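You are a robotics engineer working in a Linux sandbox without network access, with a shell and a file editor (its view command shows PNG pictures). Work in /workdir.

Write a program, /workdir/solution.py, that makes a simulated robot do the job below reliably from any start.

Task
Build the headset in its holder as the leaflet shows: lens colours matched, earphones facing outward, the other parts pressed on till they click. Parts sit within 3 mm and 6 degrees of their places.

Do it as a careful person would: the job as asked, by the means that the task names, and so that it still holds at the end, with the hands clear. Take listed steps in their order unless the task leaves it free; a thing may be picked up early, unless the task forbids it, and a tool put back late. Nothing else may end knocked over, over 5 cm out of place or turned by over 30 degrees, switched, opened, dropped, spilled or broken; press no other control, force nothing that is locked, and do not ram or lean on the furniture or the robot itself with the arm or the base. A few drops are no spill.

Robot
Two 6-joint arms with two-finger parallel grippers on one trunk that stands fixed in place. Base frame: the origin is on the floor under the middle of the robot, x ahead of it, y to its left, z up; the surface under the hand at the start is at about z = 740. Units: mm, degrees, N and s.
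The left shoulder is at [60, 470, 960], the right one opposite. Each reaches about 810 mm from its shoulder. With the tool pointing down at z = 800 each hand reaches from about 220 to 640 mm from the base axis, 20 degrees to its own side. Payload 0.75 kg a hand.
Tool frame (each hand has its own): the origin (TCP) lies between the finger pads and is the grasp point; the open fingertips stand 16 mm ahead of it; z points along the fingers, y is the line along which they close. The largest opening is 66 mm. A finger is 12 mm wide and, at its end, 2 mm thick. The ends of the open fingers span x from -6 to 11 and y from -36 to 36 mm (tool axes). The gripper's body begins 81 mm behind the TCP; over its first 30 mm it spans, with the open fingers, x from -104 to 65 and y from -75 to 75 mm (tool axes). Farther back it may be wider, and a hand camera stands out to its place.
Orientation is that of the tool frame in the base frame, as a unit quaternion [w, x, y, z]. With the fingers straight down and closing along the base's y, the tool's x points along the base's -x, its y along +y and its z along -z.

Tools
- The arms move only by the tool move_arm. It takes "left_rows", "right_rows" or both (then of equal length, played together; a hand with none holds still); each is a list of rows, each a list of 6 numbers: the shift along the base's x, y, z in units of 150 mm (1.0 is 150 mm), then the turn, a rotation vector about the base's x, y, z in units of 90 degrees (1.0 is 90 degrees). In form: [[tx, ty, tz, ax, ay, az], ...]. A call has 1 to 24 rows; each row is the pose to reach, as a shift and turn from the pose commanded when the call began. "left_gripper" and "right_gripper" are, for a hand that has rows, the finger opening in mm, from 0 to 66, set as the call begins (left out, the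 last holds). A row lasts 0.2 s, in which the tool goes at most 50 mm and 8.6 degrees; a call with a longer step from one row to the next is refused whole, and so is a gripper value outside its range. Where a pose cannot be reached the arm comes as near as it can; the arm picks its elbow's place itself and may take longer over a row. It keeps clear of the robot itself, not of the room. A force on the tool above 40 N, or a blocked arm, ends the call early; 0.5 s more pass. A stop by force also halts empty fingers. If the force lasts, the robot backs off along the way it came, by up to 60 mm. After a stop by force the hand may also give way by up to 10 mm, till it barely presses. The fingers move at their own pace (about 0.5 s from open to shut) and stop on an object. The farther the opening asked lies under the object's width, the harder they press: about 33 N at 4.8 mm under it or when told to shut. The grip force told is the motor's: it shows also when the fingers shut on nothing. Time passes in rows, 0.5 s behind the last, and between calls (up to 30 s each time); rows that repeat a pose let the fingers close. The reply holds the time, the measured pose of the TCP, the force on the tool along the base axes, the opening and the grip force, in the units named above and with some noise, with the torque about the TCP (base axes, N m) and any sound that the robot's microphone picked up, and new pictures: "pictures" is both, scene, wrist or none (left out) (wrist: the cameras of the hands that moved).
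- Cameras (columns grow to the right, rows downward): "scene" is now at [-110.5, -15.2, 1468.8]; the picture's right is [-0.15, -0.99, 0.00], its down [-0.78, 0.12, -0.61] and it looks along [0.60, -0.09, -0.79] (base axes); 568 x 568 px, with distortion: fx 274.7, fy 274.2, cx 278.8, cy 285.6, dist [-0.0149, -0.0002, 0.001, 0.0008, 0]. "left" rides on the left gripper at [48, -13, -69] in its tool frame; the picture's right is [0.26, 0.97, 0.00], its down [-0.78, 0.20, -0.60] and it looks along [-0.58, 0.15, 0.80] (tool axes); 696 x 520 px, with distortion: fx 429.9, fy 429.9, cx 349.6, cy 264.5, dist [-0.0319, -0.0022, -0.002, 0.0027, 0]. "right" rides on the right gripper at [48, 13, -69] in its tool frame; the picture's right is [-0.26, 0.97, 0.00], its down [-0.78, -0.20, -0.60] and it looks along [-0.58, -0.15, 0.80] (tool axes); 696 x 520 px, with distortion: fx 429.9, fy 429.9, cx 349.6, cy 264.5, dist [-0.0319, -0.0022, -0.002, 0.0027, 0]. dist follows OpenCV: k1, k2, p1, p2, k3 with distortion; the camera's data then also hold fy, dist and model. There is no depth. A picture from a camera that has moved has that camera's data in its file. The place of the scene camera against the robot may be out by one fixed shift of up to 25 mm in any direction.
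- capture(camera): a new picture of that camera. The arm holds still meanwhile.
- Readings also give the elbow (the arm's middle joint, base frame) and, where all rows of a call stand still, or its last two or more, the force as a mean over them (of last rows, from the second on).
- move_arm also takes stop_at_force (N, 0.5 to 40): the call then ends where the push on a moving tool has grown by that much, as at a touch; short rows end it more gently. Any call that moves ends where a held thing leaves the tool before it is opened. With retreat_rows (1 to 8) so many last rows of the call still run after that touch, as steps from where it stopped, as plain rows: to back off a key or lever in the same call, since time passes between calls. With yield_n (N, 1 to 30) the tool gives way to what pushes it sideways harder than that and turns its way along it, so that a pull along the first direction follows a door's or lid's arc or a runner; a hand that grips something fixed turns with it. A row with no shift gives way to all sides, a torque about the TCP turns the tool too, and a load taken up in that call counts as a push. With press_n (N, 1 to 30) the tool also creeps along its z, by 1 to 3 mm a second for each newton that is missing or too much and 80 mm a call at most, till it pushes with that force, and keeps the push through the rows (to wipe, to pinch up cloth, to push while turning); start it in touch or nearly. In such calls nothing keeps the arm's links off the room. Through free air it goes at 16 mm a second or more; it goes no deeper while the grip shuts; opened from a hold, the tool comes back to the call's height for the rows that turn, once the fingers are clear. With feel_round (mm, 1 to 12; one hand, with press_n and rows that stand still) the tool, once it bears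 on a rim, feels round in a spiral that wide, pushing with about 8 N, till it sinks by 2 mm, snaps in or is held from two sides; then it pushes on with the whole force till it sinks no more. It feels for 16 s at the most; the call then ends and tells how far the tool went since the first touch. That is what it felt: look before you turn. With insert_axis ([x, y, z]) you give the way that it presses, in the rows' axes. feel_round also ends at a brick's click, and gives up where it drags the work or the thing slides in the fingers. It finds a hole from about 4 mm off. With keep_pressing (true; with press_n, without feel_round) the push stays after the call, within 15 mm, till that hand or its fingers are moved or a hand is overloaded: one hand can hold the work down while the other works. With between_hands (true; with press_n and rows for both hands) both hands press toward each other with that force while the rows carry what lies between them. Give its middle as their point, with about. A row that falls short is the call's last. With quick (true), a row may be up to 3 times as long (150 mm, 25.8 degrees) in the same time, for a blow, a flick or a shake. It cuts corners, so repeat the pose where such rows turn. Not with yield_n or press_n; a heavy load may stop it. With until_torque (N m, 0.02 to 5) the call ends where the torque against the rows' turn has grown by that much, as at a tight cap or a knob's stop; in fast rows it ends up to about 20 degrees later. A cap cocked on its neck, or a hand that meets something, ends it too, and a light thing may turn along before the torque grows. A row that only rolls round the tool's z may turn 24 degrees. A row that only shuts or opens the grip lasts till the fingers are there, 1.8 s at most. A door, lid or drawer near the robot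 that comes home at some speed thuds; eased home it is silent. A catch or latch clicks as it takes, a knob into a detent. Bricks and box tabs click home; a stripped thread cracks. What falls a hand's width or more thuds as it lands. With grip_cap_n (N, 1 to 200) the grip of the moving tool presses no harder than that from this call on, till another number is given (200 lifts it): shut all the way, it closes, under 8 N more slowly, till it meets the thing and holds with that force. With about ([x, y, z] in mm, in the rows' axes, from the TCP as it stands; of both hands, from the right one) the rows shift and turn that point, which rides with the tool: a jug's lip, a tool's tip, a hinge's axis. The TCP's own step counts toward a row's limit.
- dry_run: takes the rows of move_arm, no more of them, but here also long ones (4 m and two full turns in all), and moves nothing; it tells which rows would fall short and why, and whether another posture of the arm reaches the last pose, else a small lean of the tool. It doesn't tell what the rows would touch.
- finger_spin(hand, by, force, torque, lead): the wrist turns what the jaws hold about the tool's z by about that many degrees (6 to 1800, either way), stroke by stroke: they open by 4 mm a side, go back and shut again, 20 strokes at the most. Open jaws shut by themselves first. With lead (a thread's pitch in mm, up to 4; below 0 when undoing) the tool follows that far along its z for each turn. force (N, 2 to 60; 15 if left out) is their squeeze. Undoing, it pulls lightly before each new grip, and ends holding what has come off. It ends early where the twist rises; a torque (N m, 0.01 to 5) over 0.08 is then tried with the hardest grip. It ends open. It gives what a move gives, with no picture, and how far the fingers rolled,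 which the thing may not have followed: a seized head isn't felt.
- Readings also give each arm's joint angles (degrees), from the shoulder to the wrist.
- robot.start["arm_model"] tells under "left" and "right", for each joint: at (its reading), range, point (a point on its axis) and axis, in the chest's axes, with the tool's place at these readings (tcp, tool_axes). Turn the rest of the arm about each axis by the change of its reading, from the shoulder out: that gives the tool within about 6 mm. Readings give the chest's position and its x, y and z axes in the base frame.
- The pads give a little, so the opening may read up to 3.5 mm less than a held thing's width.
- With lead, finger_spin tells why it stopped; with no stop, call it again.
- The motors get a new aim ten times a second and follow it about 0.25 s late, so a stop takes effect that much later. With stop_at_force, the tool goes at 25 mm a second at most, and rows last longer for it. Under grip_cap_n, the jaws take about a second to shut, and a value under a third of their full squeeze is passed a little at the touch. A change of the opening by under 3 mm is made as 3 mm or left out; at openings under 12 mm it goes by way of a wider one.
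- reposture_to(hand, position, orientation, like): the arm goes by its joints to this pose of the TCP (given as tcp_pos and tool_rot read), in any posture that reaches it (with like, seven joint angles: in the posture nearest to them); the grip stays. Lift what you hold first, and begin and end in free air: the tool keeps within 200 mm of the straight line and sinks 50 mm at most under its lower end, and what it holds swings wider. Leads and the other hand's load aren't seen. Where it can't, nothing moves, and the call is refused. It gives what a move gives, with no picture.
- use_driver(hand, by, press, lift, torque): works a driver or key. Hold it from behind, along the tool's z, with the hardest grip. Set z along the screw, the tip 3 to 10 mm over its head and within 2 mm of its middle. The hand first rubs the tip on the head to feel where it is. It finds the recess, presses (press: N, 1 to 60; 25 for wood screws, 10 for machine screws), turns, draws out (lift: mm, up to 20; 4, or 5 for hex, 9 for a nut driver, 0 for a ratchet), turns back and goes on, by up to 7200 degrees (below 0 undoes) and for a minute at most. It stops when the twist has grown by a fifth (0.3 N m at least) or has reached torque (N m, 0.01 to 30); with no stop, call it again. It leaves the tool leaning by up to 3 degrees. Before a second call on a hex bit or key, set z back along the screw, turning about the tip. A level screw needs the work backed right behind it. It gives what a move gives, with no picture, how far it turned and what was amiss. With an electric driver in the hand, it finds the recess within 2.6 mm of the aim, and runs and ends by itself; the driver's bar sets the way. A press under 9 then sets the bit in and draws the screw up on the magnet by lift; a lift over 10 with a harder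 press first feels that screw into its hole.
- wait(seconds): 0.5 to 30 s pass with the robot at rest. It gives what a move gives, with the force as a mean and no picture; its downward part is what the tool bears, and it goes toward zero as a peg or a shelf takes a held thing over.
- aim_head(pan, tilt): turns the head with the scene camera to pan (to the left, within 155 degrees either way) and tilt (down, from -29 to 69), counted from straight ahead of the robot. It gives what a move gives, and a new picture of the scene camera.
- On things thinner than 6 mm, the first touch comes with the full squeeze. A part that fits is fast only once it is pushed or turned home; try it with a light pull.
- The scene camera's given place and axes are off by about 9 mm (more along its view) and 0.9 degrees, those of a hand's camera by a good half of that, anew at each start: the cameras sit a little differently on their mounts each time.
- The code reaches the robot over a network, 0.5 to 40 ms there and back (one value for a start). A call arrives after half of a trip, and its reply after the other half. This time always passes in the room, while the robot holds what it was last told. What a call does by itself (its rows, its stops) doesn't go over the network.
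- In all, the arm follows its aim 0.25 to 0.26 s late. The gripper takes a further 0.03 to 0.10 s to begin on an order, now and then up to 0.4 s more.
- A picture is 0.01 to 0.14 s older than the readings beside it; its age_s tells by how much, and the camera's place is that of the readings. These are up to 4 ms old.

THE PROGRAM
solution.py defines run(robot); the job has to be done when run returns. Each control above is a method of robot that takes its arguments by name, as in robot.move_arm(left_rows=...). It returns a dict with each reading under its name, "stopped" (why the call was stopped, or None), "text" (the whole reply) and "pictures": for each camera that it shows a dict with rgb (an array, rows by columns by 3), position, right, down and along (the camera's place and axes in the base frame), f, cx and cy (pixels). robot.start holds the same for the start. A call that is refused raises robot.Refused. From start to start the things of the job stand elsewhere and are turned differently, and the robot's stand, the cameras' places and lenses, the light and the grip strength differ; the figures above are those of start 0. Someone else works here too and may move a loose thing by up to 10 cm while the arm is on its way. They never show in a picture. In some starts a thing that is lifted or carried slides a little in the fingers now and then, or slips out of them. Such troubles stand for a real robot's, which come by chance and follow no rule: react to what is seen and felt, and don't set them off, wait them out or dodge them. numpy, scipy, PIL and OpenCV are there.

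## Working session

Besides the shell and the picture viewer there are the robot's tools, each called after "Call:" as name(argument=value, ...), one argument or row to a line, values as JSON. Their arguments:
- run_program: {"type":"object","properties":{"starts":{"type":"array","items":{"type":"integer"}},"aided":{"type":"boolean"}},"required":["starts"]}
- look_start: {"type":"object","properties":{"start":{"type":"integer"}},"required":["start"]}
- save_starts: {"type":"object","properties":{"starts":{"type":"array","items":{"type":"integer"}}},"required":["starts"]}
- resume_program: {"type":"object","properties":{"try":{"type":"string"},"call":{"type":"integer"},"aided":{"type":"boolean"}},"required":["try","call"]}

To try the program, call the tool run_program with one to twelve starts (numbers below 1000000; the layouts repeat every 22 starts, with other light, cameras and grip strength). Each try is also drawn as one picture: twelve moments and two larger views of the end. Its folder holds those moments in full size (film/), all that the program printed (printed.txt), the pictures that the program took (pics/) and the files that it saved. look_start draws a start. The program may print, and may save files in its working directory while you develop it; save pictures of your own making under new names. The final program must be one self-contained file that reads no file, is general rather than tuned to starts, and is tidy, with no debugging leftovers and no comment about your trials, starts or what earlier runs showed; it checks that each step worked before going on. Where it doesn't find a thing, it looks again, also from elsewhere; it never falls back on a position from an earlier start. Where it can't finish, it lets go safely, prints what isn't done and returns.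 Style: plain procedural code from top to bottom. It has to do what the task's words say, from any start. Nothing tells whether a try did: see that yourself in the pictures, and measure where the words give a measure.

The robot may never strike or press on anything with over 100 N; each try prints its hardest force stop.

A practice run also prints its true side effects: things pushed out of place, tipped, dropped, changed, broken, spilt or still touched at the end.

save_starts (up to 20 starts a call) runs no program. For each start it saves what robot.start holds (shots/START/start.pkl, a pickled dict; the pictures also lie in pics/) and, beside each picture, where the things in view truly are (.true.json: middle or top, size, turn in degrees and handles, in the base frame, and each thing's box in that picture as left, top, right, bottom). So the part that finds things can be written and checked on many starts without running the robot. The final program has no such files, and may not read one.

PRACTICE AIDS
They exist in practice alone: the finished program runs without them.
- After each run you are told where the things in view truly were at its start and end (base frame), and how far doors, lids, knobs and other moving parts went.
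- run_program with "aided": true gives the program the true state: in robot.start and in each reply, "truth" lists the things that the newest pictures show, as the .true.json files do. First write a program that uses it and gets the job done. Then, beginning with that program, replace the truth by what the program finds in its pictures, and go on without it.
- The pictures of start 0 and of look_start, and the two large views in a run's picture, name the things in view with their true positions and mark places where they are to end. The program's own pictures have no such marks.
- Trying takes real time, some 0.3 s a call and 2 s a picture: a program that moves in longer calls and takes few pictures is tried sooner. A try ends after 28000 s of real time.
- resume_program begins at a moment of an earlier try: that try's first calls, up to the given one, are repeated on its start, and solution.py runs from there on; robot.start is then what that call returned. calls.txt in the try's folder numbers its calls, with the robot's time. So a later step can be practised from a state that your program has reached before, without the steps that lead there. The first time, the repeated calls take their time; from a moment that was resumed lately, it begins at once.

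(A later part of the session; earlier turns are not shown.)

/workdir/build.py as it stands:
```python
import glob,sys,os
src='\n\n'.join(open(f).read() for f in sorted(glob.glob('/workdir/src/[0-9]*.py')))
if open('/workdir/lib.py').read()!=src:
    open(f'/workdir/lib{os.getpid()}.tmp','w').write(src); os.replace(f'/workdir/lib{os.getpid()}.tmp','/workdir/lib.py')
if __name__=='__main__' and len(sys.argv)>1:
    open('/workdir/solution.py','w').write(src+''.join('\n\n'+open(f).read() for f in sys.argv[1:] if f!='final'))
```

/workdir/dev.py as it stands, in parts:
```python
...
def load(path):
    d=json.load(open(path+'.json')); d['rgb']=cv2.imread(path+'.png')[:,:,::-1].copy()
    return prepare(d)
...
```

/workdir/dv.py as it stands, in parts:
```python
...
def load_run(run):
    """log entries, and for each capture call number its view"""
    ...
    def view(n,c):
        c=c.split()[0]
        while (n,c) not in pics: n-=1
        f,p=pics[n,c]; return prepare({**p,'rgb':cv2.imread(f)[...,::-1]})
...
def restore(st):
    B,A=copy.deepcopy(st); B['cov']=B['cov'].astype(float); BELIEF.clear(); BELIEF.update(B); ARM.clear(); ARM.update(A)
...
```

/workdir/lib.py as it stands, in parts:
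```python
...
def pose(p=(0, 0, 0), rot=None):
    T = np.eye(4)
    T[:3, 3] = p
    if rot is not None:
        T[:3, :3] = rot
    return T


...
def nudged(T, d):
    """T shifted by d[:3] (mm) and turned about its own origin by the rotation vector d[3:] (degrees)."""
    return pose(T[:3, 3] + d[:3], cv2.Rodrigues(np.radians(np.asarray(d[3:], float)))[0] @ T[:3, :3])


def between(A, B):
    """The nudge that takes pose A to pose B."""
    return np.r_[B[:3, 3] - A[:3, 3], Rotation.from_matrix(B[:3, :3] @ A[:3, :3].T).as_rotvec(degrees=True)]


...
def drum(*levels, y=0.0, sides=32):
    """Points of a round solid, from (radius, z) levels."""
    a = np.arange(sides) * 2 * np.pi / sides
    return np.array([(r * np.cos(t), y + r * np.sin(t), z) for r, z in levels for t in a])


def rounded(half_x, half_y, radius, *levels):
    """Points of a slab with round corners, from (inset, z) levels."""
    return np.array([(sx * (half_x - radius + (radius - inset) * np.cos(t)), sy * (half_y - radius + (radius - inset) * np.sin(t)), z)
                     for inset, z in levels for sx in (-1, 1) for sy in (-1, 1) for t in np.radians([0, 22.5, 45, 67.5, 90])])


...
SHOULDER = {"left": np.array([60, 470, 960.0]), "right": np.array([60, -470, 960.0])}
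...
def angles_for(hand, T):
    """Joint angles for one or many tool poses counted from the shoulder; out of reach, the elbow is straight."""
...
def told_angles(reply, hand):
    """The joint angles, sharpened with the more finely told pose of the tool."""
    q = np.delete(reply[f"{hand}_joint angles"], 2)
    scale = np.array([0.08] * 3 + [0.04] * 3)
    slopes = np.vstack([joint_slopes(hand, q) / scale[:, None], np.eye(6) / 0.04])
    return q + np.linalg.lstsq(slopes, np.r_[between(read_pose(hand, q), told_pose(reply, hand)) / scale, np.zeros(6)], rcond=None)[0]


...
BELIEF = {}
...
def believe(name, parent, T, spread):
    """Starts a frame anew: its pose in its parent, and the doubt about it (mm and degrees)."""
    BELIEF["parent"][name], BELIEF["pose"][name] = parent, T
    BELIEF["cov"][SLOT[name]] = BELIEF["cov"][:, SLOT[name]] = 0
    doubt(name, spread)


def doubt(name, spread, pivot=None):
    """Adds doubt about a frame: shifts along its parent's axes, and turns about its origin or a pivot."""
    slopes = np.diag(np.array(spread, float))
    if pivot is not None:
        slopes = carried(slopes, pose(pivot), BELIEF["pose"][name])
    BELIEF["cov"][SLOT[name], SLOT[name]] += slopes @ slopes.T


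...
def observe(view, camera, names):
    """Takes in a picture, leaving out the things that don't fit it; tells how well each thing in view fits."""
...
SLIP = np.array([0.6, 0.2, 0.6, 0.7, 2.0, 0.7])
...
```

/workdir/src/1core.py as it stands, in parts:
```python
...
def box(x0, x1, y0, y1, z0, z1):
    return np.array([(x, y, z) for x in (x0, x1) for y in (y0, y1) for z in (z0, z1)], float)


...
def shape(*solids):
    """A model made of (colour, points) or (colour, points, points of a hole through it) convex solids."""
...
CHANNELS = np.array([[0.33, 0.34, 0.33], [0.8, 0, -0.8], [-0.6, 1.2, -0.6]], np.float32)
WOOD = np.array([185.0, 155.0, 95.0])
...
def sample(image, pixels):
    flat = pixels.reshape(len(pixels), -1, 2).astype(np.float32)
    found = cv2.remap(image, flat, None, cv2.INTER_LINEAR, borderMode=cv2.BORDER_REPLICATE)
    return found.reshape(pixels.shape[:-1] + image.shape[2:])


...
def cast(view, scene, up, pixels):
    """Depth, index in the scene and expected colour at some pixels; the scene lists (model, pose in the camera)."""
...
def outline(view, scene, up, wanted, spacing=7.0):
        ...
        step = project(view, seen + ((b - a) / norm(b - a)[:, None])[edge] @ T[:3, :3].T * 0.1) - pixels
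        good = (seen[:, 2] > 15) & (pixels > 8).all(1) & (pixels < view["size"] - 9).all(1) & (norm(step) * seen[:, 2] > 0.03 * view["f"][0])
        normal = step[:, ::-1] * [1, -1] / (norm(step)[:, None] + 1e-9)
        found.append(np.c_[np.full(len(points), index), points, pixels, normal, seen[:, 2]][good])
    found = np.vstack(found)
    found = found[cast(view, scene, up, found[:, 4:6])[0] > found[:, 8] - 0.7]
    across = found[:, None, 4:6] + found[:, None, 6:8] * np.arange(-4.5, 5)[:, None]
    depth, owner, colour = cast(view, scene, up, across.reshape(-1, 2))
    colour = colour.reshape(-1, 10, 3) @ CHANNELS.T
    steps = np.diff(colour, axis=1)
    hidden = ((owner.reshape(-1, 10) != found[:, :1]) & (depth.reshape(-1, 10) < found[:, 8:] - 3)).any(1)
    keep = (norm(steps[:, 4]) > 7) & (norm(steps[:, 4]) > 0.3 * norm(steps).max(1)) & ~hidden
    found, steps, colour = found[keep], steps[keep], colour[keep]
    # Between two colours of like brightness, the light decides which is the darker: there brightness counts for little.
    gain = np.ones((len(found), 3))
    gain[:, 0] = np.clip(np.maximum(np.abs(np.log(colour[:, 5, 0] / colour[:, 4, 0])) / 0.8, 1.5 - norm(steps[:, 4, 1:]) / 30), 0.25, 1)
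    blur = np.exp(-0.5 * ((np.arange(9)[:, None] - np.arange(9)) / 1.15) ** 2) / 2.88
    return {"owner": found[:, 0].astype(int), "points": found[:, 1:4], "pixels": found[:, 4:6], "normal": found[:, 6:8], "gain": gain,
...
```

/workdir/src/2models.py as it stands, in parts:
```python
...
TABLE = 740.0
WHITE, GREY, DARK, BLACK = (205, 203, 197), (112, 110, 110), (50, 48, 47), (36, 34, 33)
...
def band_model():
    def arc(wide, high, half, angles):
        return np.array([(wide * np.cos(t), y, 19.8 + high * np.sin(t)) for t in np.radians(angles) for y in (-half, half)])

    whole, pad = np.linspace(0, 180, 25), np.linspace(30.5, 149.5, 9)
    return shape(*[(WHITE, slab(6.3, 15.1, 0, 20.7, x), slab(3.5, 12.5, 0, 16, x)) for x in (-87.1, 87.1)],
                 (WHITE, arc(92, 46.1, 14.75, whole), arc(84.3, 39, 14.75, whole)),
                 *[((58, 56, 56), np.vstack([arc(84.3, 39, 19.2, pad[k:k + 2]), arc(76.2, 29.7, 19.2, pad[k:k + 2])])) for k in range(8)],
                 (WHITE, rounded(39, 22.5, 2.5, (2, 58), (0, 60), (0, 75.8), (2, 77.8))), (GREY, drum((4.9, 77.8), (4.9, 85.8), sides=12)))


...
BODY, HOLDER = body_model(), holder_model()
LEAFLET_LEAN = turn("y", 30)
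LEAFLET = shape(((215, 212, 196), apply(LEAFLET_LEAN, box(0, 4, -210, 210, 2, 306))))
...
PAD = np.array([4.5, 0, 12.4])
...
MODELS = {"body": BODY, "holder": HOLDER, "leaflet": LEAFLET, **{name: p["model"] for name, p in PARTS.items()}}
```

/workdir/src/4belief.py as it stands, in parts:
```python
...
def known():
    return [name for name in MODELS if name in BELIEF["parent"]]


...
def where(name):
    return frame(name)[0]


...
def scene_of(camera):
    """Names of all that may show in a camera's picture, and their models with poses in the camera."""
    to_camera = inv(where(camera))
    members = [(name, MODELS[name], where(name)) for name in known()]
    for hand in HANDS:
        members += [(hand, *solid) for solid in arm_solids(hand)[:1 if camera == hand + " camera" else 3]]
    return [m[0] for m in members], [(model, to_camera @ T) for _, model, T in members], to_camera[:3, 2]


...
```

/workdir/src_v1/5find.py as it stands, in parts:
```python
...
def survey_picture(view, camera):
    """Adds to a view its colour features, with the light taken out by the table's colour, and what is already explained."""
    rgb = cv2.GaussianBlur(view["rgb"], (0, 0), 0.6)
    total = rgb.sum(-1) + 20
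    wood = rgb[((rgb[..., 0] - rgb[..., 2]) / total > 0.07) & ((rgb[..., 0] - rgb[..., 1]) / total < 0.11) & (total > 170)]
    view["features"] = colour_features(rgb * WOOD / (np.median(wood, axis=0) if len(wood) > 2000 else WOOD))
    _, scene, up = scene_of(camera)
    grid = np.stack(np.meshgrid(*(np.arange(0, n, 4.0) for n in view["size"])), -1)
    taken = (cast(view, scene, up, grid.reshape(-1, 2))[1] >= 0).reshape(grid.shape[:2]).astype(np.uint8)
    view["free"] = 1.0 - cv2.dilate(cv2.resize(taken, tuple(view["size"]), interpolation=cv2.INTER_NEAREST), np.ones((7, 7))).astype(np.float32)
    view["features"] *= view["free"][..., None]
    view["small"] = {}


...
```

View /workdir/runs/016_start0/film.png

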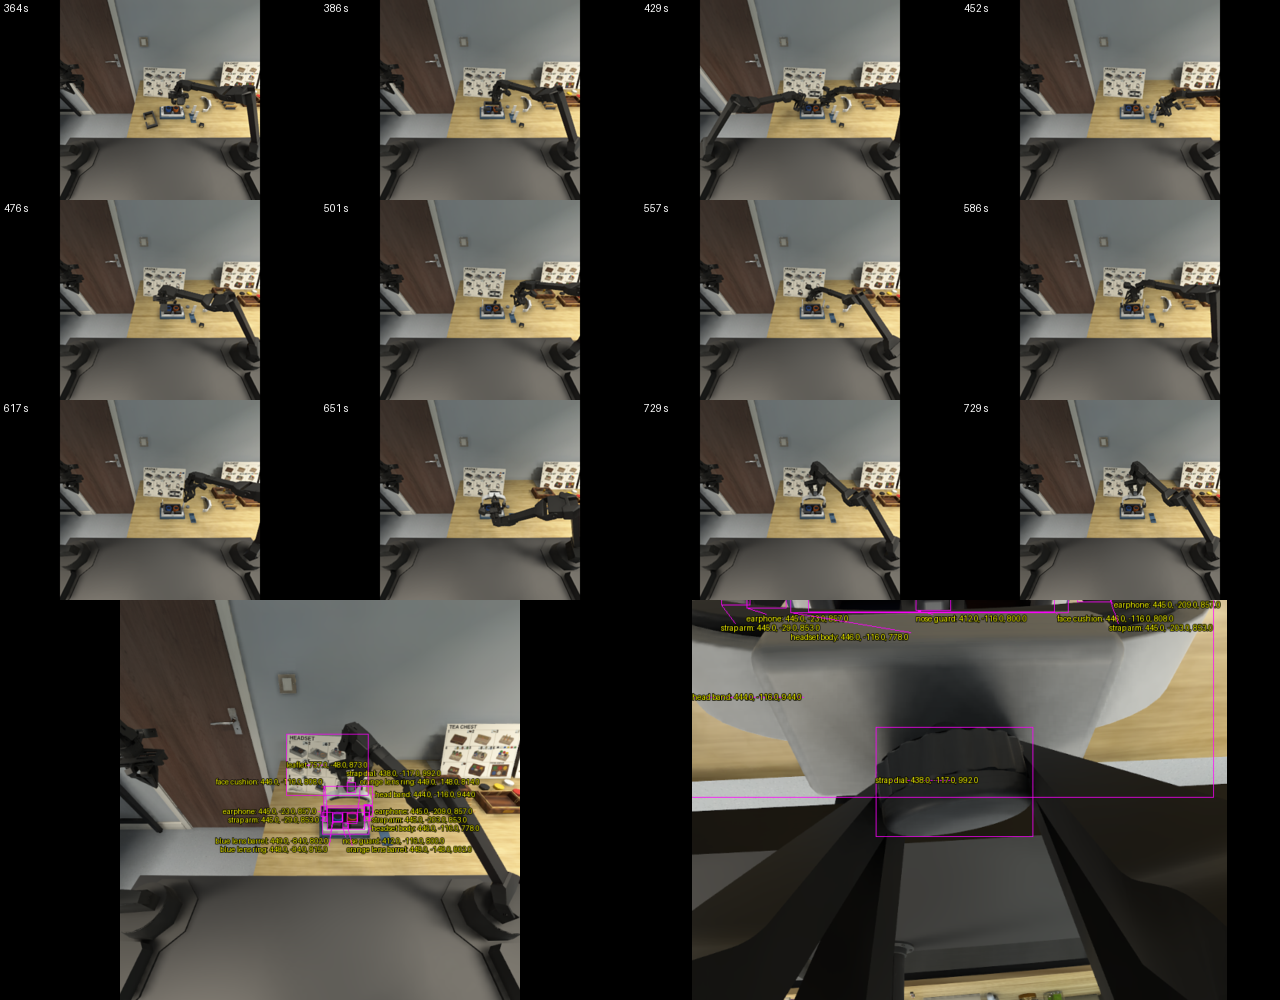

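```bash
cd /workdir && cat an8.py ov.py dv.py | head -150; cat > an10.py <<'E'
import sys,pickle
from lib import *
np.set_printoptions(precision=1,suppress=True,linewidth=220)
run,hand,a,b=sys.argv[1],sys.argv[2],int(sys.argv[3]),int(sys.argv[4])
L=pickle.load(open(f'runs/{run}/log.pkl','rb'))
for e in L:
    if e[0]=='call' and a<=e[1]<=b and f'{hand}_tcp_pos' in e[4]:
        r=e[4]; rows=e[3].get(hand+'_rows')
        aim=e[5].get(hand)
        if rows is not None and aim is not None:
            aim=nudged(aim,np.array(rows[-1])*[150,150,150,90,90,90])
        cq=angles_for(hand,pose(-SHOULDER[hand])@aim) if aim is not None else None
        q=told_angles(r,hand)
        print(e[1],e[2],len(rows or []),np.array(r[hand+'_tcp_pos']),q,'cmd-q',cq-q if cq is not None else '','F',np.array(r[hand+'_ft_force']),r[hand+'_gripper_width'],(r['text'][:150] if 'short' in r['text'] else ''))
E
python3 an10.py 016_start0 right 103 134
```

```text
import pickle,sys
L=pickle.load(open(f'runs/{sys.argv[1]}/log.pkl','rb')); last={}
a,b=int(sys.argv[3]),int(sys.argv[4])
for e in L:
    if e[0]=='call' and a<=e[1]<=b:
        ts=[(t['centre'],t['yaw'],t['tilt'],t['foot_top_z']) for t in e[4].get('truth') or [] if sys.argv[2] in t['name']]
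        bd=[(t['centre'],t['tilt'],t['foot_top_z']) for t in e[4].get('truth') or [] if 'body' in t['name']]
        print(e[1],e[2][:4],ts[:2],bd,e[4].get('heard',''),e[4].get('right_ft_force',''))
# ov.py out run:call[:refit] ... -> overlays of the belief before (or after refit) at observe calls
from dv import *
import sys
ims=[]; cache={}
for a in sys.argv[2:]:
    run,n,*opt=a.split(':'); n=int(n)
    if run not in cache: cache[run]=load_run(run)
    L,view=cache[run]
    e=[e for e in L if e[0]=='observe' and e[1]==n][0]; restore(e[4]); v=view(n,e[2])
    f=e[5]
    if BELIEF["parent"].get("face cushion") in HANDS: G=BELIEF["pose"]["face cushion"]; MODELS["face cushion"]=cushion_model(inv(G)@np.diag([1,.76,1,1])@G)
    else: MODELS["face cushion"]=PARTS["face cushion"]["model"]
    if "d" in opt: [doubt(held_by(h),SLIP*2,PAD) for h in HANDS if held_by(h)]
    if 'f' in opt: f=fit_picture(v,e[2],e[3])
    if 'o' in opt: f=observe(v,e[2],e[3])
    im=overlay(v,e[2]) if 'raw' not in opt else np.clip(v['rgb'][...,::-1],0,255).astype(np.uint8)
    if 'g' in opt: im=(255*(im/255.)**.5).astype(np.uint8)
    cv2.putText(im,a,(5,15),0,.5,(0,255,255)); ims.append(im); print(a,{k:round(x,2) for k,x in f.items()})
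while len(ims)%2 and len(ims)>1: ims.append(0*ims[0])
cv2.imwrite(sys.argv[1],np.vstack([np.hstack(ims[i:i+2]) for i in range(0,len(ims),2)]))
import build
from lib import *
import lib,pickle,json,time
from dev import draw,tile
np.set_printoptions(precision=2,suppress=True,linewidth=190)
def shot(s):
    d=pickle.load(open(f'shots/{s}/start.pkl','rb')); T={}
    for c in ['scene','left','right']:
        for t in json.load(open(f'shots/{s}/pics/000_{c}.true.json'))['things']: T[(t['name'],tuple(t['centre']))]=t
    return d,list(T.values())
def overlay(view,cam,names=None,sc=1,crop=None):
    members,scene,up=scene_of(cam)
    e=outline(view,scene,up,[i for i,n in enumerate(members) if n and (names is None or n in names)],5)
    tr=None
    if len(e['pixels']):
        s,a=edge_matches(view,e,3); tr=pull(s,a,np.zeros(len(s)),1)[1]
    im=draw(view,e,sc,tr,crop)
    return im[::-1,::-1].copy() if cam=='scene camera' else im
def featim(view,rot=True):
    f=view['features']; im=f@np.array([[0,160,0],[255,255,255],[255,0,0],[0,128,255]],np.float32)+(1-view['free'])[...,None]*[60,0,60]
    im=np.clip(im,0,255).astype(np.uint8)
    return im[::-1,::-1].copy() if rot else im
import glob,cv2
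def load_run(run):
    """log entries, and for each capture call number its view"""
    L=pickle.load(open(f'runs/{run}/log.pkl','rb'))
    files={c:sorted(glob.glob(f'runs/{run}/pics/*_{c}.png'),key=lambda f:int(f.split('/')[-1].split('_')[0])) for c in('left','right','scene')}
    pics={}
    for e in L:
        if e[0]=='call':
            for c,p in (e[4].get('pictures') or {}).items():
                if files[c]: pics[e[1],c]=(files[c].pop(0),p)
    def view(n,c):
        c=c.split()[0]
        while (n,c) not in pics: n-=1
        f,p=pics[n,c]; return prepare({**p,'rgb':cv2.imread(f)[...,::-1]})
    return L,view
def restore(st):
    B,A=copy.deepcopy(st); B['cov']=B['cov'].astype(float); BELIEF.clear(); BELIEF.update(B); ARM.clear(); ARM.update(A)
def truths(L,n=10**9):
    T={}
    for e in L:
        if e[0]=='call' and e[1]<=n:
            for t in e[4].get('truth') or []: T[t['name'],tuple(np.round(np.array(t['centre'])/8))]=t
    return list(T.values())
def centre(name):
    p=MODELS[name]['points']; return apply(where(name),(p.min(0)+p.max(0))/2)
def world(s):
    """belief set from the truth of a saved start"""
    d,TR=shot(s); begin_belief(d)
    for h in HANDS: ARM[h]['q']=PARKED.copy()
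    b=[t for t in TR if t['name']=='headset body'][0]
    believe('body',None,pose([*b['centre'][:2],740]),[0]*6); believe('holder','body',np.eye(4),[0]*6)
    for n,x in (('left strap arm',-80),('right strap arm',-20)): believe(n,'holder',pose([x,-178,4]),[0]*6)
    l=[t for t in TR if t['name']=='leaflet']
    believe('leaflet',None,pose([*l[0]['centre'][:2],740])@turn('z',l[0]['yaw']+90)@pose([-86,0,0]) if l else pose([b['centre'][0]+200,b['centre'][1],740]),[0]*6)
    for t in TR:
        n=t['name']
        if n=='earphone': n='right earphone' if 'left earphone' in known() else 'left earphone'
        if n in PARTS:
            T=turn('z',t['yaw'])@rests(n)[0]; believe(n,None,pose(np.r_[(t['centre']-middle(n,T))[:2],740])@T,[0]*6)
    BARE['planes']=ConvexHull([where(n)[:2,3] for n in known() if n!='leaflet']).equations
    return [n for n in PARTS if n not in known()]
def lean_of(T): return int(np.degrees(np.arccos(np.clip(-T[2,2],-1,1))))
104 move_arm 24 [ 435.4 -130.5 1107.4] [  41.7   28.1   40.8    1.   101.9 -145.9] cmd-q [ 0.3 -2.2 -0.7 -0.1  0.  -0.6] F [-0.6 -0.4 -3.5] 33.1 
105 move_arm 5 [ 442.1 -115.4 1031.5] [  42.5   37.4   39.3    0.9  103.4 -153.1] cmd-q [ 0.1 -0.6 -0.6  0.1  0.3  0.2] F [2.1 3.2 3.1] 33.1 
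107 move_arm 3 [ 439.  -118.4 1010.2] [  40.8   30.7   55.2    5.2   90.4 -155.1] cmd-q [-0.3 -2.3  0.2  0.1 -0.3 -0.2] F [9.1 8.1 2.3] 33.1 
109 move_arm 2 [ 439.1 -119.1 1009.7] [  40.8   30.2   56.1    5.1   89.6 -155.2] cmd-q [ 0.  -2.3  0.3 -0.2 -0.3  0.6] F [9.3 7.5 2.7] 33.1 
110 move_arm 7 [ 438.2 -119.8 1008.2] [  40.8   29.4   57.7    5.    88.3 -155.1] cmd-q [ 0.  -0.7 -0.1 -0.1  0.4  0. ] F [5.9 4.6 8.5] 33.1 
111 move_arm 8 [ 440.9 -117.9 1008.2] [  40.8   30.6   55.8    5.    89.3 -155.1] cmd-q [ 0.1 -0.2 -0.5 -0.  -0.1  0.2] F [-5.8 -4.3  1.4] 33.1 
112 move_arm 8 [ 444.5 -115.1 1009. ] [  40.9   45.    30.     4.9  111.1 -153.7] cmd-q [ 0.2  0.3 -1.5  0.2  0.7  0.3] F [-9.4 -9.1  0.5] 33.1 
114 move_arm 7 [ 443.9 -115.8 1008.9] [  41.    44.4   31.1    4.7  110.5 -153.8] cmd-q [ 0.3  0.7 -1.3 -0.1  0.7  0.4] F [-7.8 -6.8  5.2] 33.1 
115 move_arm 7 [ 443.4 -116.2 1008.6] [  41.1   45.5   29.3    4.6  112.  -153.9] cmd-q [ 0.3  0.7 -0.6 -0.   0.1  0.5] F [-8.7 -7.9  7.3] 33.1 
116 move_arm 7 [ 444.4 -115.1 1008.1] [  41.1   46.7   27.1    4.5  113.2 -153.7] cmd-q [ 0.2 -0.9 -0.4  0.2 -0.1  0.4] F [-8.1 -7.9 -3.2] 33.1 
118 move_arm 2 [ 439.3 -116.2 1008.7] [  41.1   46.9   26.8    5.4  114.7 -153.7] cmd-q [-0.3 -0.5 -0.8 -0.2  0.8  0.1] F [-5.3 -2.3 -2.5] 33.1 
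120 move_arm 4 [ 436.1 -114.  1012. ] [  44.2   33.4   50.1   -2.    95.1 -151.8] cmd-q [ 0.3 -2.4  0.3 -0.3 -0.2  0.5] F [10.3  9.1  3. ] 33.1 
122 move_arm 2 [ 436.5 -118.3 1010.5] [  42.7   34.3   48.7    0.9   97.3 -152.9] cmd-q [-0.1 -0.5 -1.4  0.1  0.6 -0.3] F [-9.3 -8.6 -3.2] 33.1 
123 move_arm 2 [ 436.6 -116.1 1010.3] [  43.    35.2   47.3    0.7   98.3 -153. ] cmd-q [ 0.3 -1.1 -0.2  0.1 -0.3 -0.1] F [-8.1 -7.5 -4.6] 33.1 
124 move_arm 7 [ 437.1 -115.9 1007.3] [  42.9   34.8   48.5    0.7   97.  -153. ] cmd-q [ 0.  -1.2  0.8  0.1 -0.3  0.1] F [7.3 6.9 7.4] 33.1 
125 move_arm 8 [ 438.4 -116.  1007.7] [  42.8   35.2   47.7    0.8   97.5 -153.5] cmd-q [-0.8 -0.  -0.7 -0.3 -0.1 -0. ] F [-1.9  0.2  9.4] 33.1 
126 move_arm 8 [ 436.  -117.5 1005.3] [  40.2   48.2   25.4    8.7  116.8 -153.6] cmd-q [-1.   2.2  0.6 -0.7  1.5  0.6] F [-4.7  0.4 18.5] 33.1 
128 move_arm 7 [ 432.7 -117.2  998.3] [  40.4   49.1   25.4    8.9  117.6 -153.2] cmd-q [-0.1 -0.2  0.6 -1.2 -1.5 -0. ] F [9.8 6.6 6.1] 31.9 
```

```bash
cd /workdir && OMP_NUM_THREADS=1 python3 ov.py v/a.png 016_start0:103:o:g 016_start0:106:o:g 016_start0:106:raw:g 016_start0:113:o:g
```

```text
016_start0:103:o:g {'strap dial': 0.64, 'holder': 0.58}
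016_start0:106:o:g {'head band': 0.54, 'strap dial': 0.45, 'holder': 0.79, 'blue lens ring': 0.79, 'right earphone': 0.77, 'body': 0.58, 'left earphone': 0.68, 'orange lens ring': 0.76, 'blue lens barrel': 0.58, 'orange lens barrel': 0.48, 'face cushion': 0.33}
016_start0:106:raw:g {'head band': 0.54, 'strap dial': 0.45, 'holder': 0.79, 'blue lens ring': 0.79, 'right earphone': 0.77, 'body': 0.58, 'left earphone': 0.67, 'orange lens ring': 0.76, 'blue lens barrel': 0.58, 'orange lens barrel': 0.48, 'face cushion': 0.33}
016_start0:113:o:g {'head band': 0.53, 'face cushion': 0.44, 'blue lens ring': 0.86, 'orange lens ring': 0.85, 'left earphone': 0.64, 'right earphone': 0.66, 'strap dial': 0.26, 'body': 0.27, 'blue lens barrel': 0.26, 'orange lens barrel': 0.35}
```

View /workdir/v/a.png

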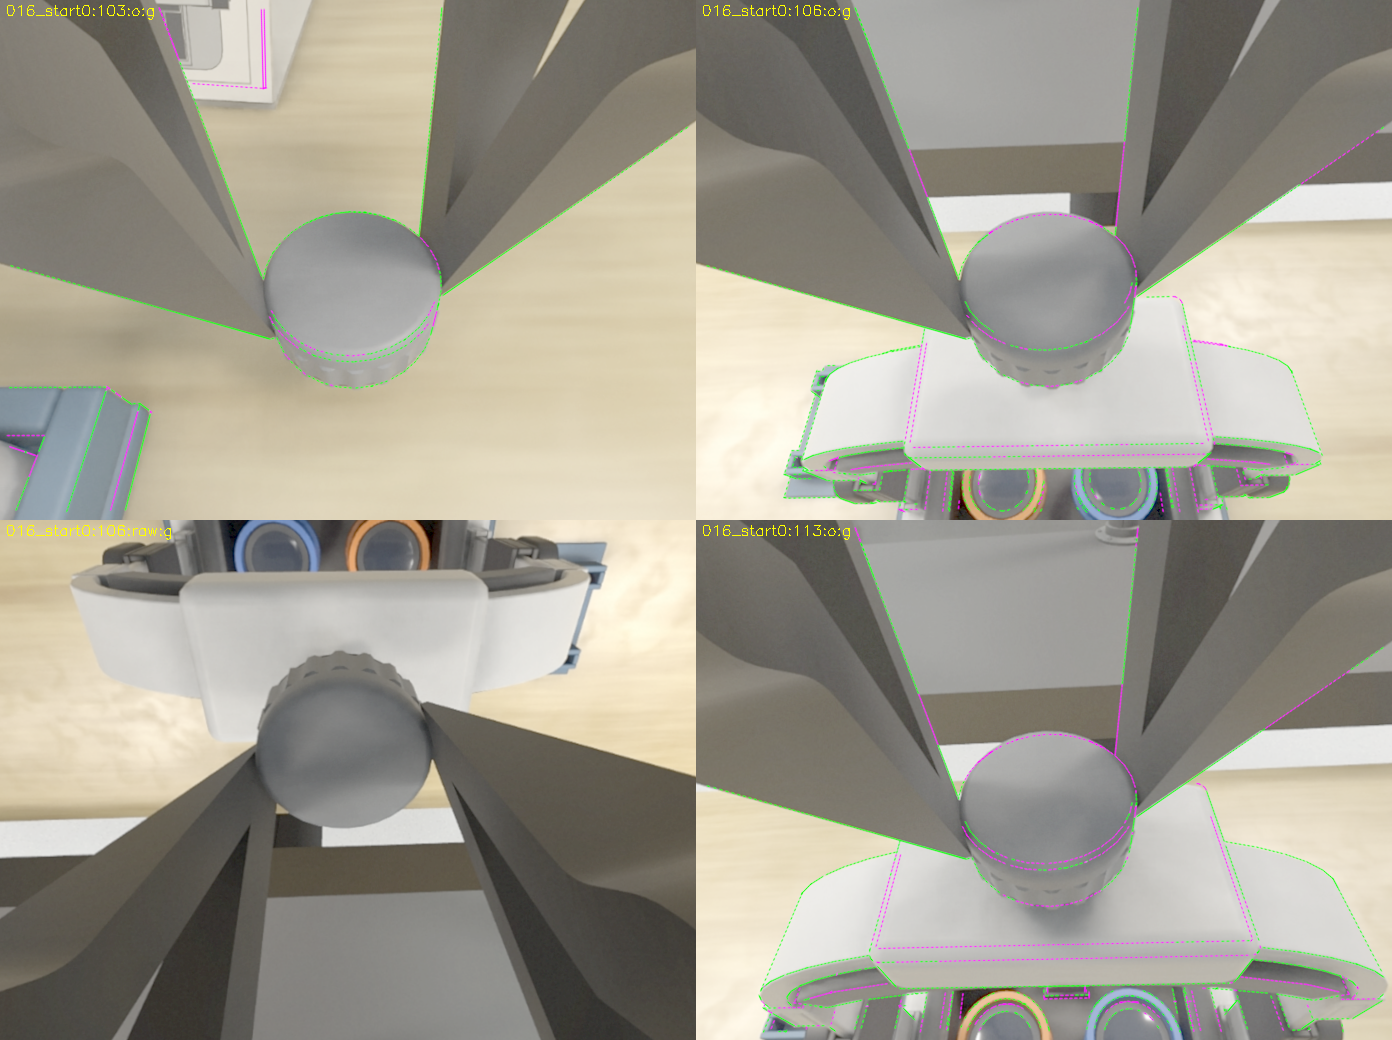

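```bash
cd /workdir && grep -h -A28 "fit strap dial" runs/014_start*/notes.txt | grep -v " obs " | cut -c1-170 | head -70; python3 - <<'E'
import pickle
d=pickle.load(open('/workdir/shots/0/start.pkl','rb'))
print([ (j['range']) for j in d['arm_model']['right']['joints']] if 'joints' in d['arm_model']['right'] else d['arm_model']['right'])
E
```

```text
{'at': [21.95, 4.9, 0.0, 86.44, 0.1, 89.83, 21.78], 'range': [[-175.0, 175.0], [-104.0, 70.0], [0.0, 0.0], [2.0, 178.0], [-175.0, 175.0], [-105.0, 126.0], [-175.0, 175.0]], 'point': [[60.0, -470.0, -48.0], [60.0, -470.0, 0.0], [60.0, -470.0, 0.0], [138.8, -438.2, 293.8], [324.3, -363.5, 289.1], [417.0, -326.1, 286.8], [414.9, -326.8, 182.1]], 'axis': [[0.0, 0.0, 1.0], [-0.3738, 0.9275, 0.0], [0.0, 0.0, 0.0], [-0.3738, 0.9275, 0.0], [0.9272, 0.3737, -0.0233], [-0.3738, 0.9275, 0.0017], [-0.0196, -0.0061, -0.9998]], 'slides': [False, False, False, False, False, False, False], 'tcp': [413.1, -327.3, 87.1], 'tool_axes': [[-0.9998, -0.0021, 0.0188], [-0.0022, 1.0, -0.006], [-0.0188, -0.0061, -0.9998]]}
```

```bash
cd /workdir && cat t_obs.py; python3 - <<'E'
import re
def sub(f,a,b,n=1):
    s=open(f).read(); assert s.count(a)>=1,(f,a); open(f,'w').write(s.replace(a,b) if n==0 else s.replace(a,b,n))
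sub('src/1core.py','''    colour = colour.reshape(-1, 10, 3) @ CHANNELS.T
    steps''','''    behind = sample(view["ycc"], found[:, None, 4:6] + found[:, None, 6:8] * np.repeat([-7, 7], 5)[:, None])
    colour = np.where(owner.reshape(-1, 10, 1) < 0, behind, colour.reshape(-1, 10, 3) @ CHANNELS.T)
    steps''')
sub('src/2models.py','''LEAFLET_LEAN = turn''','''TABLE_TOP = shape((WOOD, box(205, 900, -600, 370, TABLE - 20, TABLE - 3)))
LEAFLET_LEAN = turn''')
sub('src/4belief.py','''    members = [(name, MODELS[name], where(name)) for name in known()]
''','''    members = [("table", TABLE_TOP, pose(where("body")[1, 3] * Y if known() else 0))] + [(name, MODELS[name], where(name)) for name in known()]
''')
sub('src/5find.py','''taken = (cast(view, scene, up, grid.reshape(-1, 2))[1] >= 0)''','''taken = (cast(view, scene[1:], up, grid.reshape(-1, 2))[1] >= 0)''')
E
OMP_NUM_THREADS=1 python3 ov.py v/a.png 016_start0:72:o:g 016_start0:74:o:g 016_start0:81:o:g 016_start0:106:o:g
```

```text
# t_obs.py run from to : replay observes, old vs new fits
from dv import *
import sys,collections
tot=collections.defaultdict(list)
for a in sys.argv[1:]:
    run,lo,hi=a.split(':'); L,view=load_run(run)
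    for e in L:
        if e[0]=='observe' and int(lo)<=e[1]<=int(hi):
            restore(e[4]); v=view(e[1],e[2])
            if BELIEF['parent'].get('face cushion') in HANDS:
                G=BELIEF['pose']['face cushion']; MODELS['face cushion']=cushion_model(inv(G)@np.diag([1,.76,1,1])@G)
            else: MODELS['face cushion']=PARTS['face cushion']['model']
            f=observe(v,e[2],e[3])
            for k in f:
                if k in e[5]: tot[k+(' held' if BELIEF['parent'].get(k) in HANDS else ' built' if BELIEF['parent'].get(k)=='body' else '')].append((e[5][k],f[k]))
for k,v in sorted(tot.items()):
    v=np.array(v); print(f'{k:28s}',len(v),v.mean(0),(v<.42).sum(0))
016_start0:72:o:g {'head band': 0.45}
016_start0:74:o:g {'head band': 0.43}
016_start0:81:o:g {'head band': 0.43}
016_start0:106:o:g {'head band': 0.54, 'strap dial': 0.49, 'holder': 0.79, 'blue lens ring': 0.79, 'right earphone': 0.77, 'body': 0.58, 'left earphone': 0.68, 'orange lens ring': 0.76, 'blue lens barrel': 0.58, 'orange lens barrel': 0.48, 'face cushion': 0.33}
```

View /workdir/v/a.png

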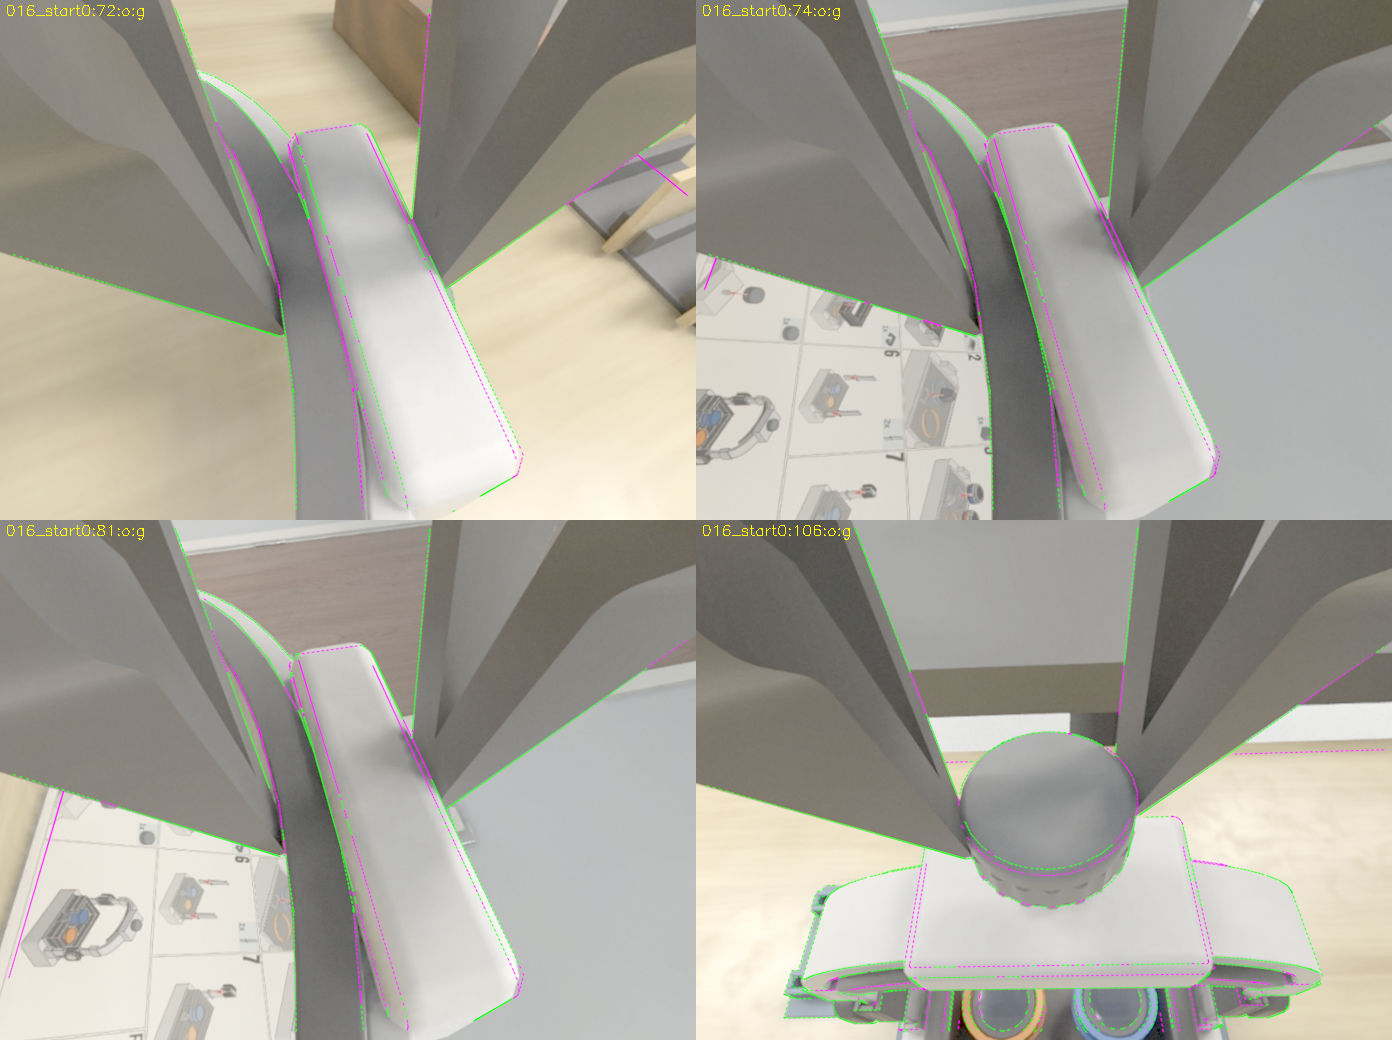

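```bash
cd /workdir && cat > ed.py <<'E'
def sub(f,a,b,n=1):
    f='/workdir/src/'+f if not f.startswith('/') else f
    s=open(f).read(); assert s.count(a)>=1,(f,a); assert n==0 or s.count(a)==1,('many',f,a); open(f,'w').write(s.replace(a,b))
E
python3 - <<'E'
from ed import sub
sub('2models.py','rounded(39, 22.5, 2.5, (2, 58), (0, 60), (0, 75.8), (2, 77.8))','rounded(39, 22.5, 4, (3.9, 58), (2, 58.5), (0.5, 60), (0, 62), (0, 73.8), (0.5, 75.8), (2, 77.3), (3.9, 77.8))')
E
cat > t_dial.py <<'E'
from dv import *
L,view=load_run('016_start0')
obs=lambda n:[e for e in L if e[0]=='observe' and e[1]==n][0]
name='strap dial'
def test(tag):
    e=obs(103); restore(e[4]); G0=BELIEF['pose'][name]; f=observe(view(103,e[2]),e[2],e[3]); G=BELIEF['pose'][name]; print(tag,103,round(f[name],2),between(G0,G))
    for n in (106,113,117,119,127):
        e=obs(n); out=[]
        for slip in (0.3,1,4):
            restore(e[4]); believe(name,'right',G,[0]*6); doubt(name,slip*SLIP,PAD)
            f=observe(view(n,e[2]),e[2],e[3]); out.append(f"{f[name]:.2f} {between(G,BELIEF['pose'][name])[[0,2,4]].round(1)}")
        print('  ',n,*out)
test('old')
MODELS[name]=shape((GREY, drum((16.95, 0), (16.95, 11.75), (16.75, 12.5), (16.2,13.05),(15.45, 13.25)))); test('round')
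E
OMP_NUM_THREADS=1 python3 t_dial.py; OMP_NUM_THREADS=1 python3 ov.py v/a.png 016_start0:72:o:g 016_start0:74:o:g 016_start0:81:o:g 016_start0:89:o:g;  python3 an8.py 016_start0 dial 100 134 | grep capt | cut -c1-100
```

```text
old 103 0.64 [ 0.84 -0.38 -0.71  1.86  0.92 -0.47]
   106 0.51 [ 0.1 -0.3  2.5] 0.48 [ 0.4 -0.5  3.5] 0.54 [ 0.8 -1.2  6.8]
   113 0.37 [0. 0. 0.] 0.42 [0. 0. 0.] 0.41 [0. 0. 0.]
   117 0.43 [ 0.2  0.2 -1.5] 0.45 [ 0.2  0.2 -2.1] 0.45 [ 0.1  0.3 -5.6]
   119 0.43 [ 0.3  0.1 -1.4] 0.42 [0. 0. 0.] 0.44 [ 0.1  0.3 -5.5]
016_start0:72:o:g {'head band': 0.56}
016_start0:74:o:g {'head band': 0.56}
016_start0:81:o:g {'head band': 0.55}
103 capt [([521.0, -278.0, 781.0], -167.0, 1, [774.0, 788.0])] [([447.0, -115.0, 777.0], 0, [748.0, 
106 capt [([448.0, -116.0, 1017.0], 13.0, 0, [1010.0, 1024.0])] [([447.0, -115.0, 777.0], 0, [748.0,
108 capt [([445.0, -118.0, 995.0], 14.0, 5, [986.0, 1004.0])] [([447.0, -115.0, 777.0], 0, [748.0, 8
113 capt [([448.0, -116.0, 994.0], 13.0, 7, [985.0, 1003.0])] [([448.0, -115.0, 777.0], 0, [748.0, 8
117 capt [([447.0, -116.0, 993.0], 13.0, 4, [984.0, 1001.0])] [([446.0, -116.0, 777.0], 0, [748.0, 8
119 capt [([442.0, -117.0, 993.0], 14.0, 6, [984.0, 1002.0])] [([446.0, -116.0, 778.0], 1, [748.0, 8
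121 capt [([443.0, -115.0, 998.0], 14.0, 7, [988.0, 1007.0])] [([446.0, -116.0, 777.0], 0, [748.0, 8
127 capt [([438.0, -118.0, 992.0], 15.0, 24, [979.0, 1005.0])] [([446.0, -116.0, 778.0], 1, [748.0, Traceback (most recent call last):
  File "/workdir/t_dial.py", line 13, in <module>
    test('old')
    ~~~~^^^^^^^
  File "/workdir/t_dial.py", line 11, in test
    f=observe(view(n,e[2]),e[2],e[3]); out.append(f"{f[name]:.2f} {between(G,BELIEF['pose'][name])[[0,2,4]].round(1)}")
  File "/workdir/lib.py", line 690, in observe
    fits = fit_picture(view, camera, [name for name in names if name not in failed]) if len(failed) < len(names) else {}
           ~~~~~~~~~~~^^^^^^^^^^^^^^^^^^^^^^^^^^^^^^^^^^^^^^^^^^^^^^^^^^^^^^^^^^^^^^
  File "/workdir/lib.py", line 653, in fit_picture
    edges, slopes, owned = outline_slopes(view, camera, names)
                           ~~~~~~~~~~~~~~^^^^^^^^^^^^^^^^^^^^^
  File "/workdir/lib.py", line 625, in outline_slopes
    edges = outline(view, scene, up, [members.index(name) for name in names])
  File "/workdir/lib.py", line 199, in outline
    behind = sample(view["ycc"], found[:, None, 4:6] + found[:, None, 6:8] * np.repeat([-7, 7], 5)[:, None])
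  File "/workdir/lib.py", line 126, in sample
    flat = pixels.reshape(len(pixels), -1, 2).astype(np.float32)
           ~~~~~~~~~~~~~~^^^^^^^^^^^^^^^^^^^^
ValueError: cannot reshape array of size 0 into shape (0,newaxis,2)
Traceback (most recent call last):
  File "/workdir/ov.py", line 9, in <module>
    e=[e for e in L if e[0]=='observe' and e[1]==n][0]; restore(e[4]); v=view(n,e[2])
      ~~~~~~~~~~~~~~~~~~~~~~~~~~~~~~~~~~~~~~~~~~~~~^^^
IndexError: list index out of range
```

```bash
cd /workdir && python3 - <<'E'
from ed import sub
sub('1core.py','''    flat = pixels.reshape(len(pixels), -1, 2).astype(np.float32)
    found = cv2.remap(image, flat, None, cv2.INTER_LINEAR, borderMode=cv2.BORDER_REPLICATE)
    return found.reshape(pixels.shape[:-1] + image.shape[2:])''','''    """An image's values at rows of pixels."""
    if not pixels.size:
        return np.zeros(pixels.shape[:2] + image.shape[2:], np.float32)
    return cv2.remap(image, pixels.astype(np.float32), None, cv2.INTER_LINEAR, borderMode=cv2.BORDER_REPLICATE)''')
E
grep -n "sample(" src/*.py | cut -c1-170; OMP_NUM_THREADS=1 python3 t_dial.py; python3 - <<'E'
import cv2,glob,numpy as np
from dv import *
L,view=load_run('016_start0')
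ims=[]
for n in (103,106,113,127):
    v=view(n,'right'); im=np.clip(v['rgb'][...,::-1],0,255)[110:330,235:455]
    ims.append(cv2.resize((255*(im/255)**.6).astype(np.uint8),None,fx=3,fy=3,interpolation=cv2.INTER_CUBIC))
cv2.imwrite('v/a.png',np.vstack([np.hstack(ims[:2]),np.hstack(ims[2:])]))
E
```

```text
src/1core.py:125:def sample(image, pixels):
src/1core.py:200:    behind = sample(view["ycc"], found[:, None, 4:6] + found[:, None, 6:8] * np.repeat([-7, 7], 5)[:, None])
src/1core.py:221:    colour = sum(sample(view["ycc"], line + tangent[:, None] * k) for k in (-2, 0, 2)) / 3 * edges["gain"][:, None]
src/5find.py:114:    return (drawn * sample(view["features"], pixels[None])[0, :, 2:]).sum() > 0.25 * drawn.sum() + 15
src/5find.py:154:        seen = sample(light, project(view, apply(relative("body", camera)[0], feet + apply(turn("z", yaw), marks))))
old 103 0.64 [ 0.84 -0.38 -0.71  1.86  0.92 -0.47]
   106 0.51 [ 0.1 -0.3  2.5] 0.48 [ 0.4 -0.5  3.5] 0.54 [ 0.8 -1.2  6.8]
   113 0.37 [0. 0. 0.] 0.42 [0. 0. 0.] 0.41 [0. 0. 0.]
   117 0.43 [ 0.2  0.2 -1.5] 0.45 [ 0.2  0.2 -2.1] 0.45 [ 0.1  0.3 -5.6]
   119 0.43 [ 0.3  0.1 -1.4] 0.42 [0. 0. 0.] 0.44 [ 0.1  0.3 -5.5]
   127 0.12 [0. 0. 0.] 0.16 [0. 0. 0.] 0.22 [0. 0. 0.]
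round 103 0.69 [ 0.9  -0.27 -0.95  1.16 -0.23  0.  ]
   106 0.68 [ 0.  -0.1  0.2] 0.69 [ 0.1 -0.2  0.9] 0.68 [ 0.1 -0.3  1. ]
   113 0.57 [ 0.1 -0.1 -0.1] 0.59 [ 0.1 -0.2 -0.6] 0.59 [ 0.  -0.1 -3. ]
   117 0.59 [0.3 0.  0.3] 0.58 [ 0.4 -0.1  0.8] 0.57 [ 0.3  0.  -0.1]
   119 0.55 [0.3 0.  0.3] 0.57 [ 0.4 -0.   0.4] 0.56 [ 0.4 -0.1  0.1]
   127 0.12 [0. 0. 0.] 0.22 [0. 0. 0.] 0.60 [ 4.2 -3.8 35.8]
```

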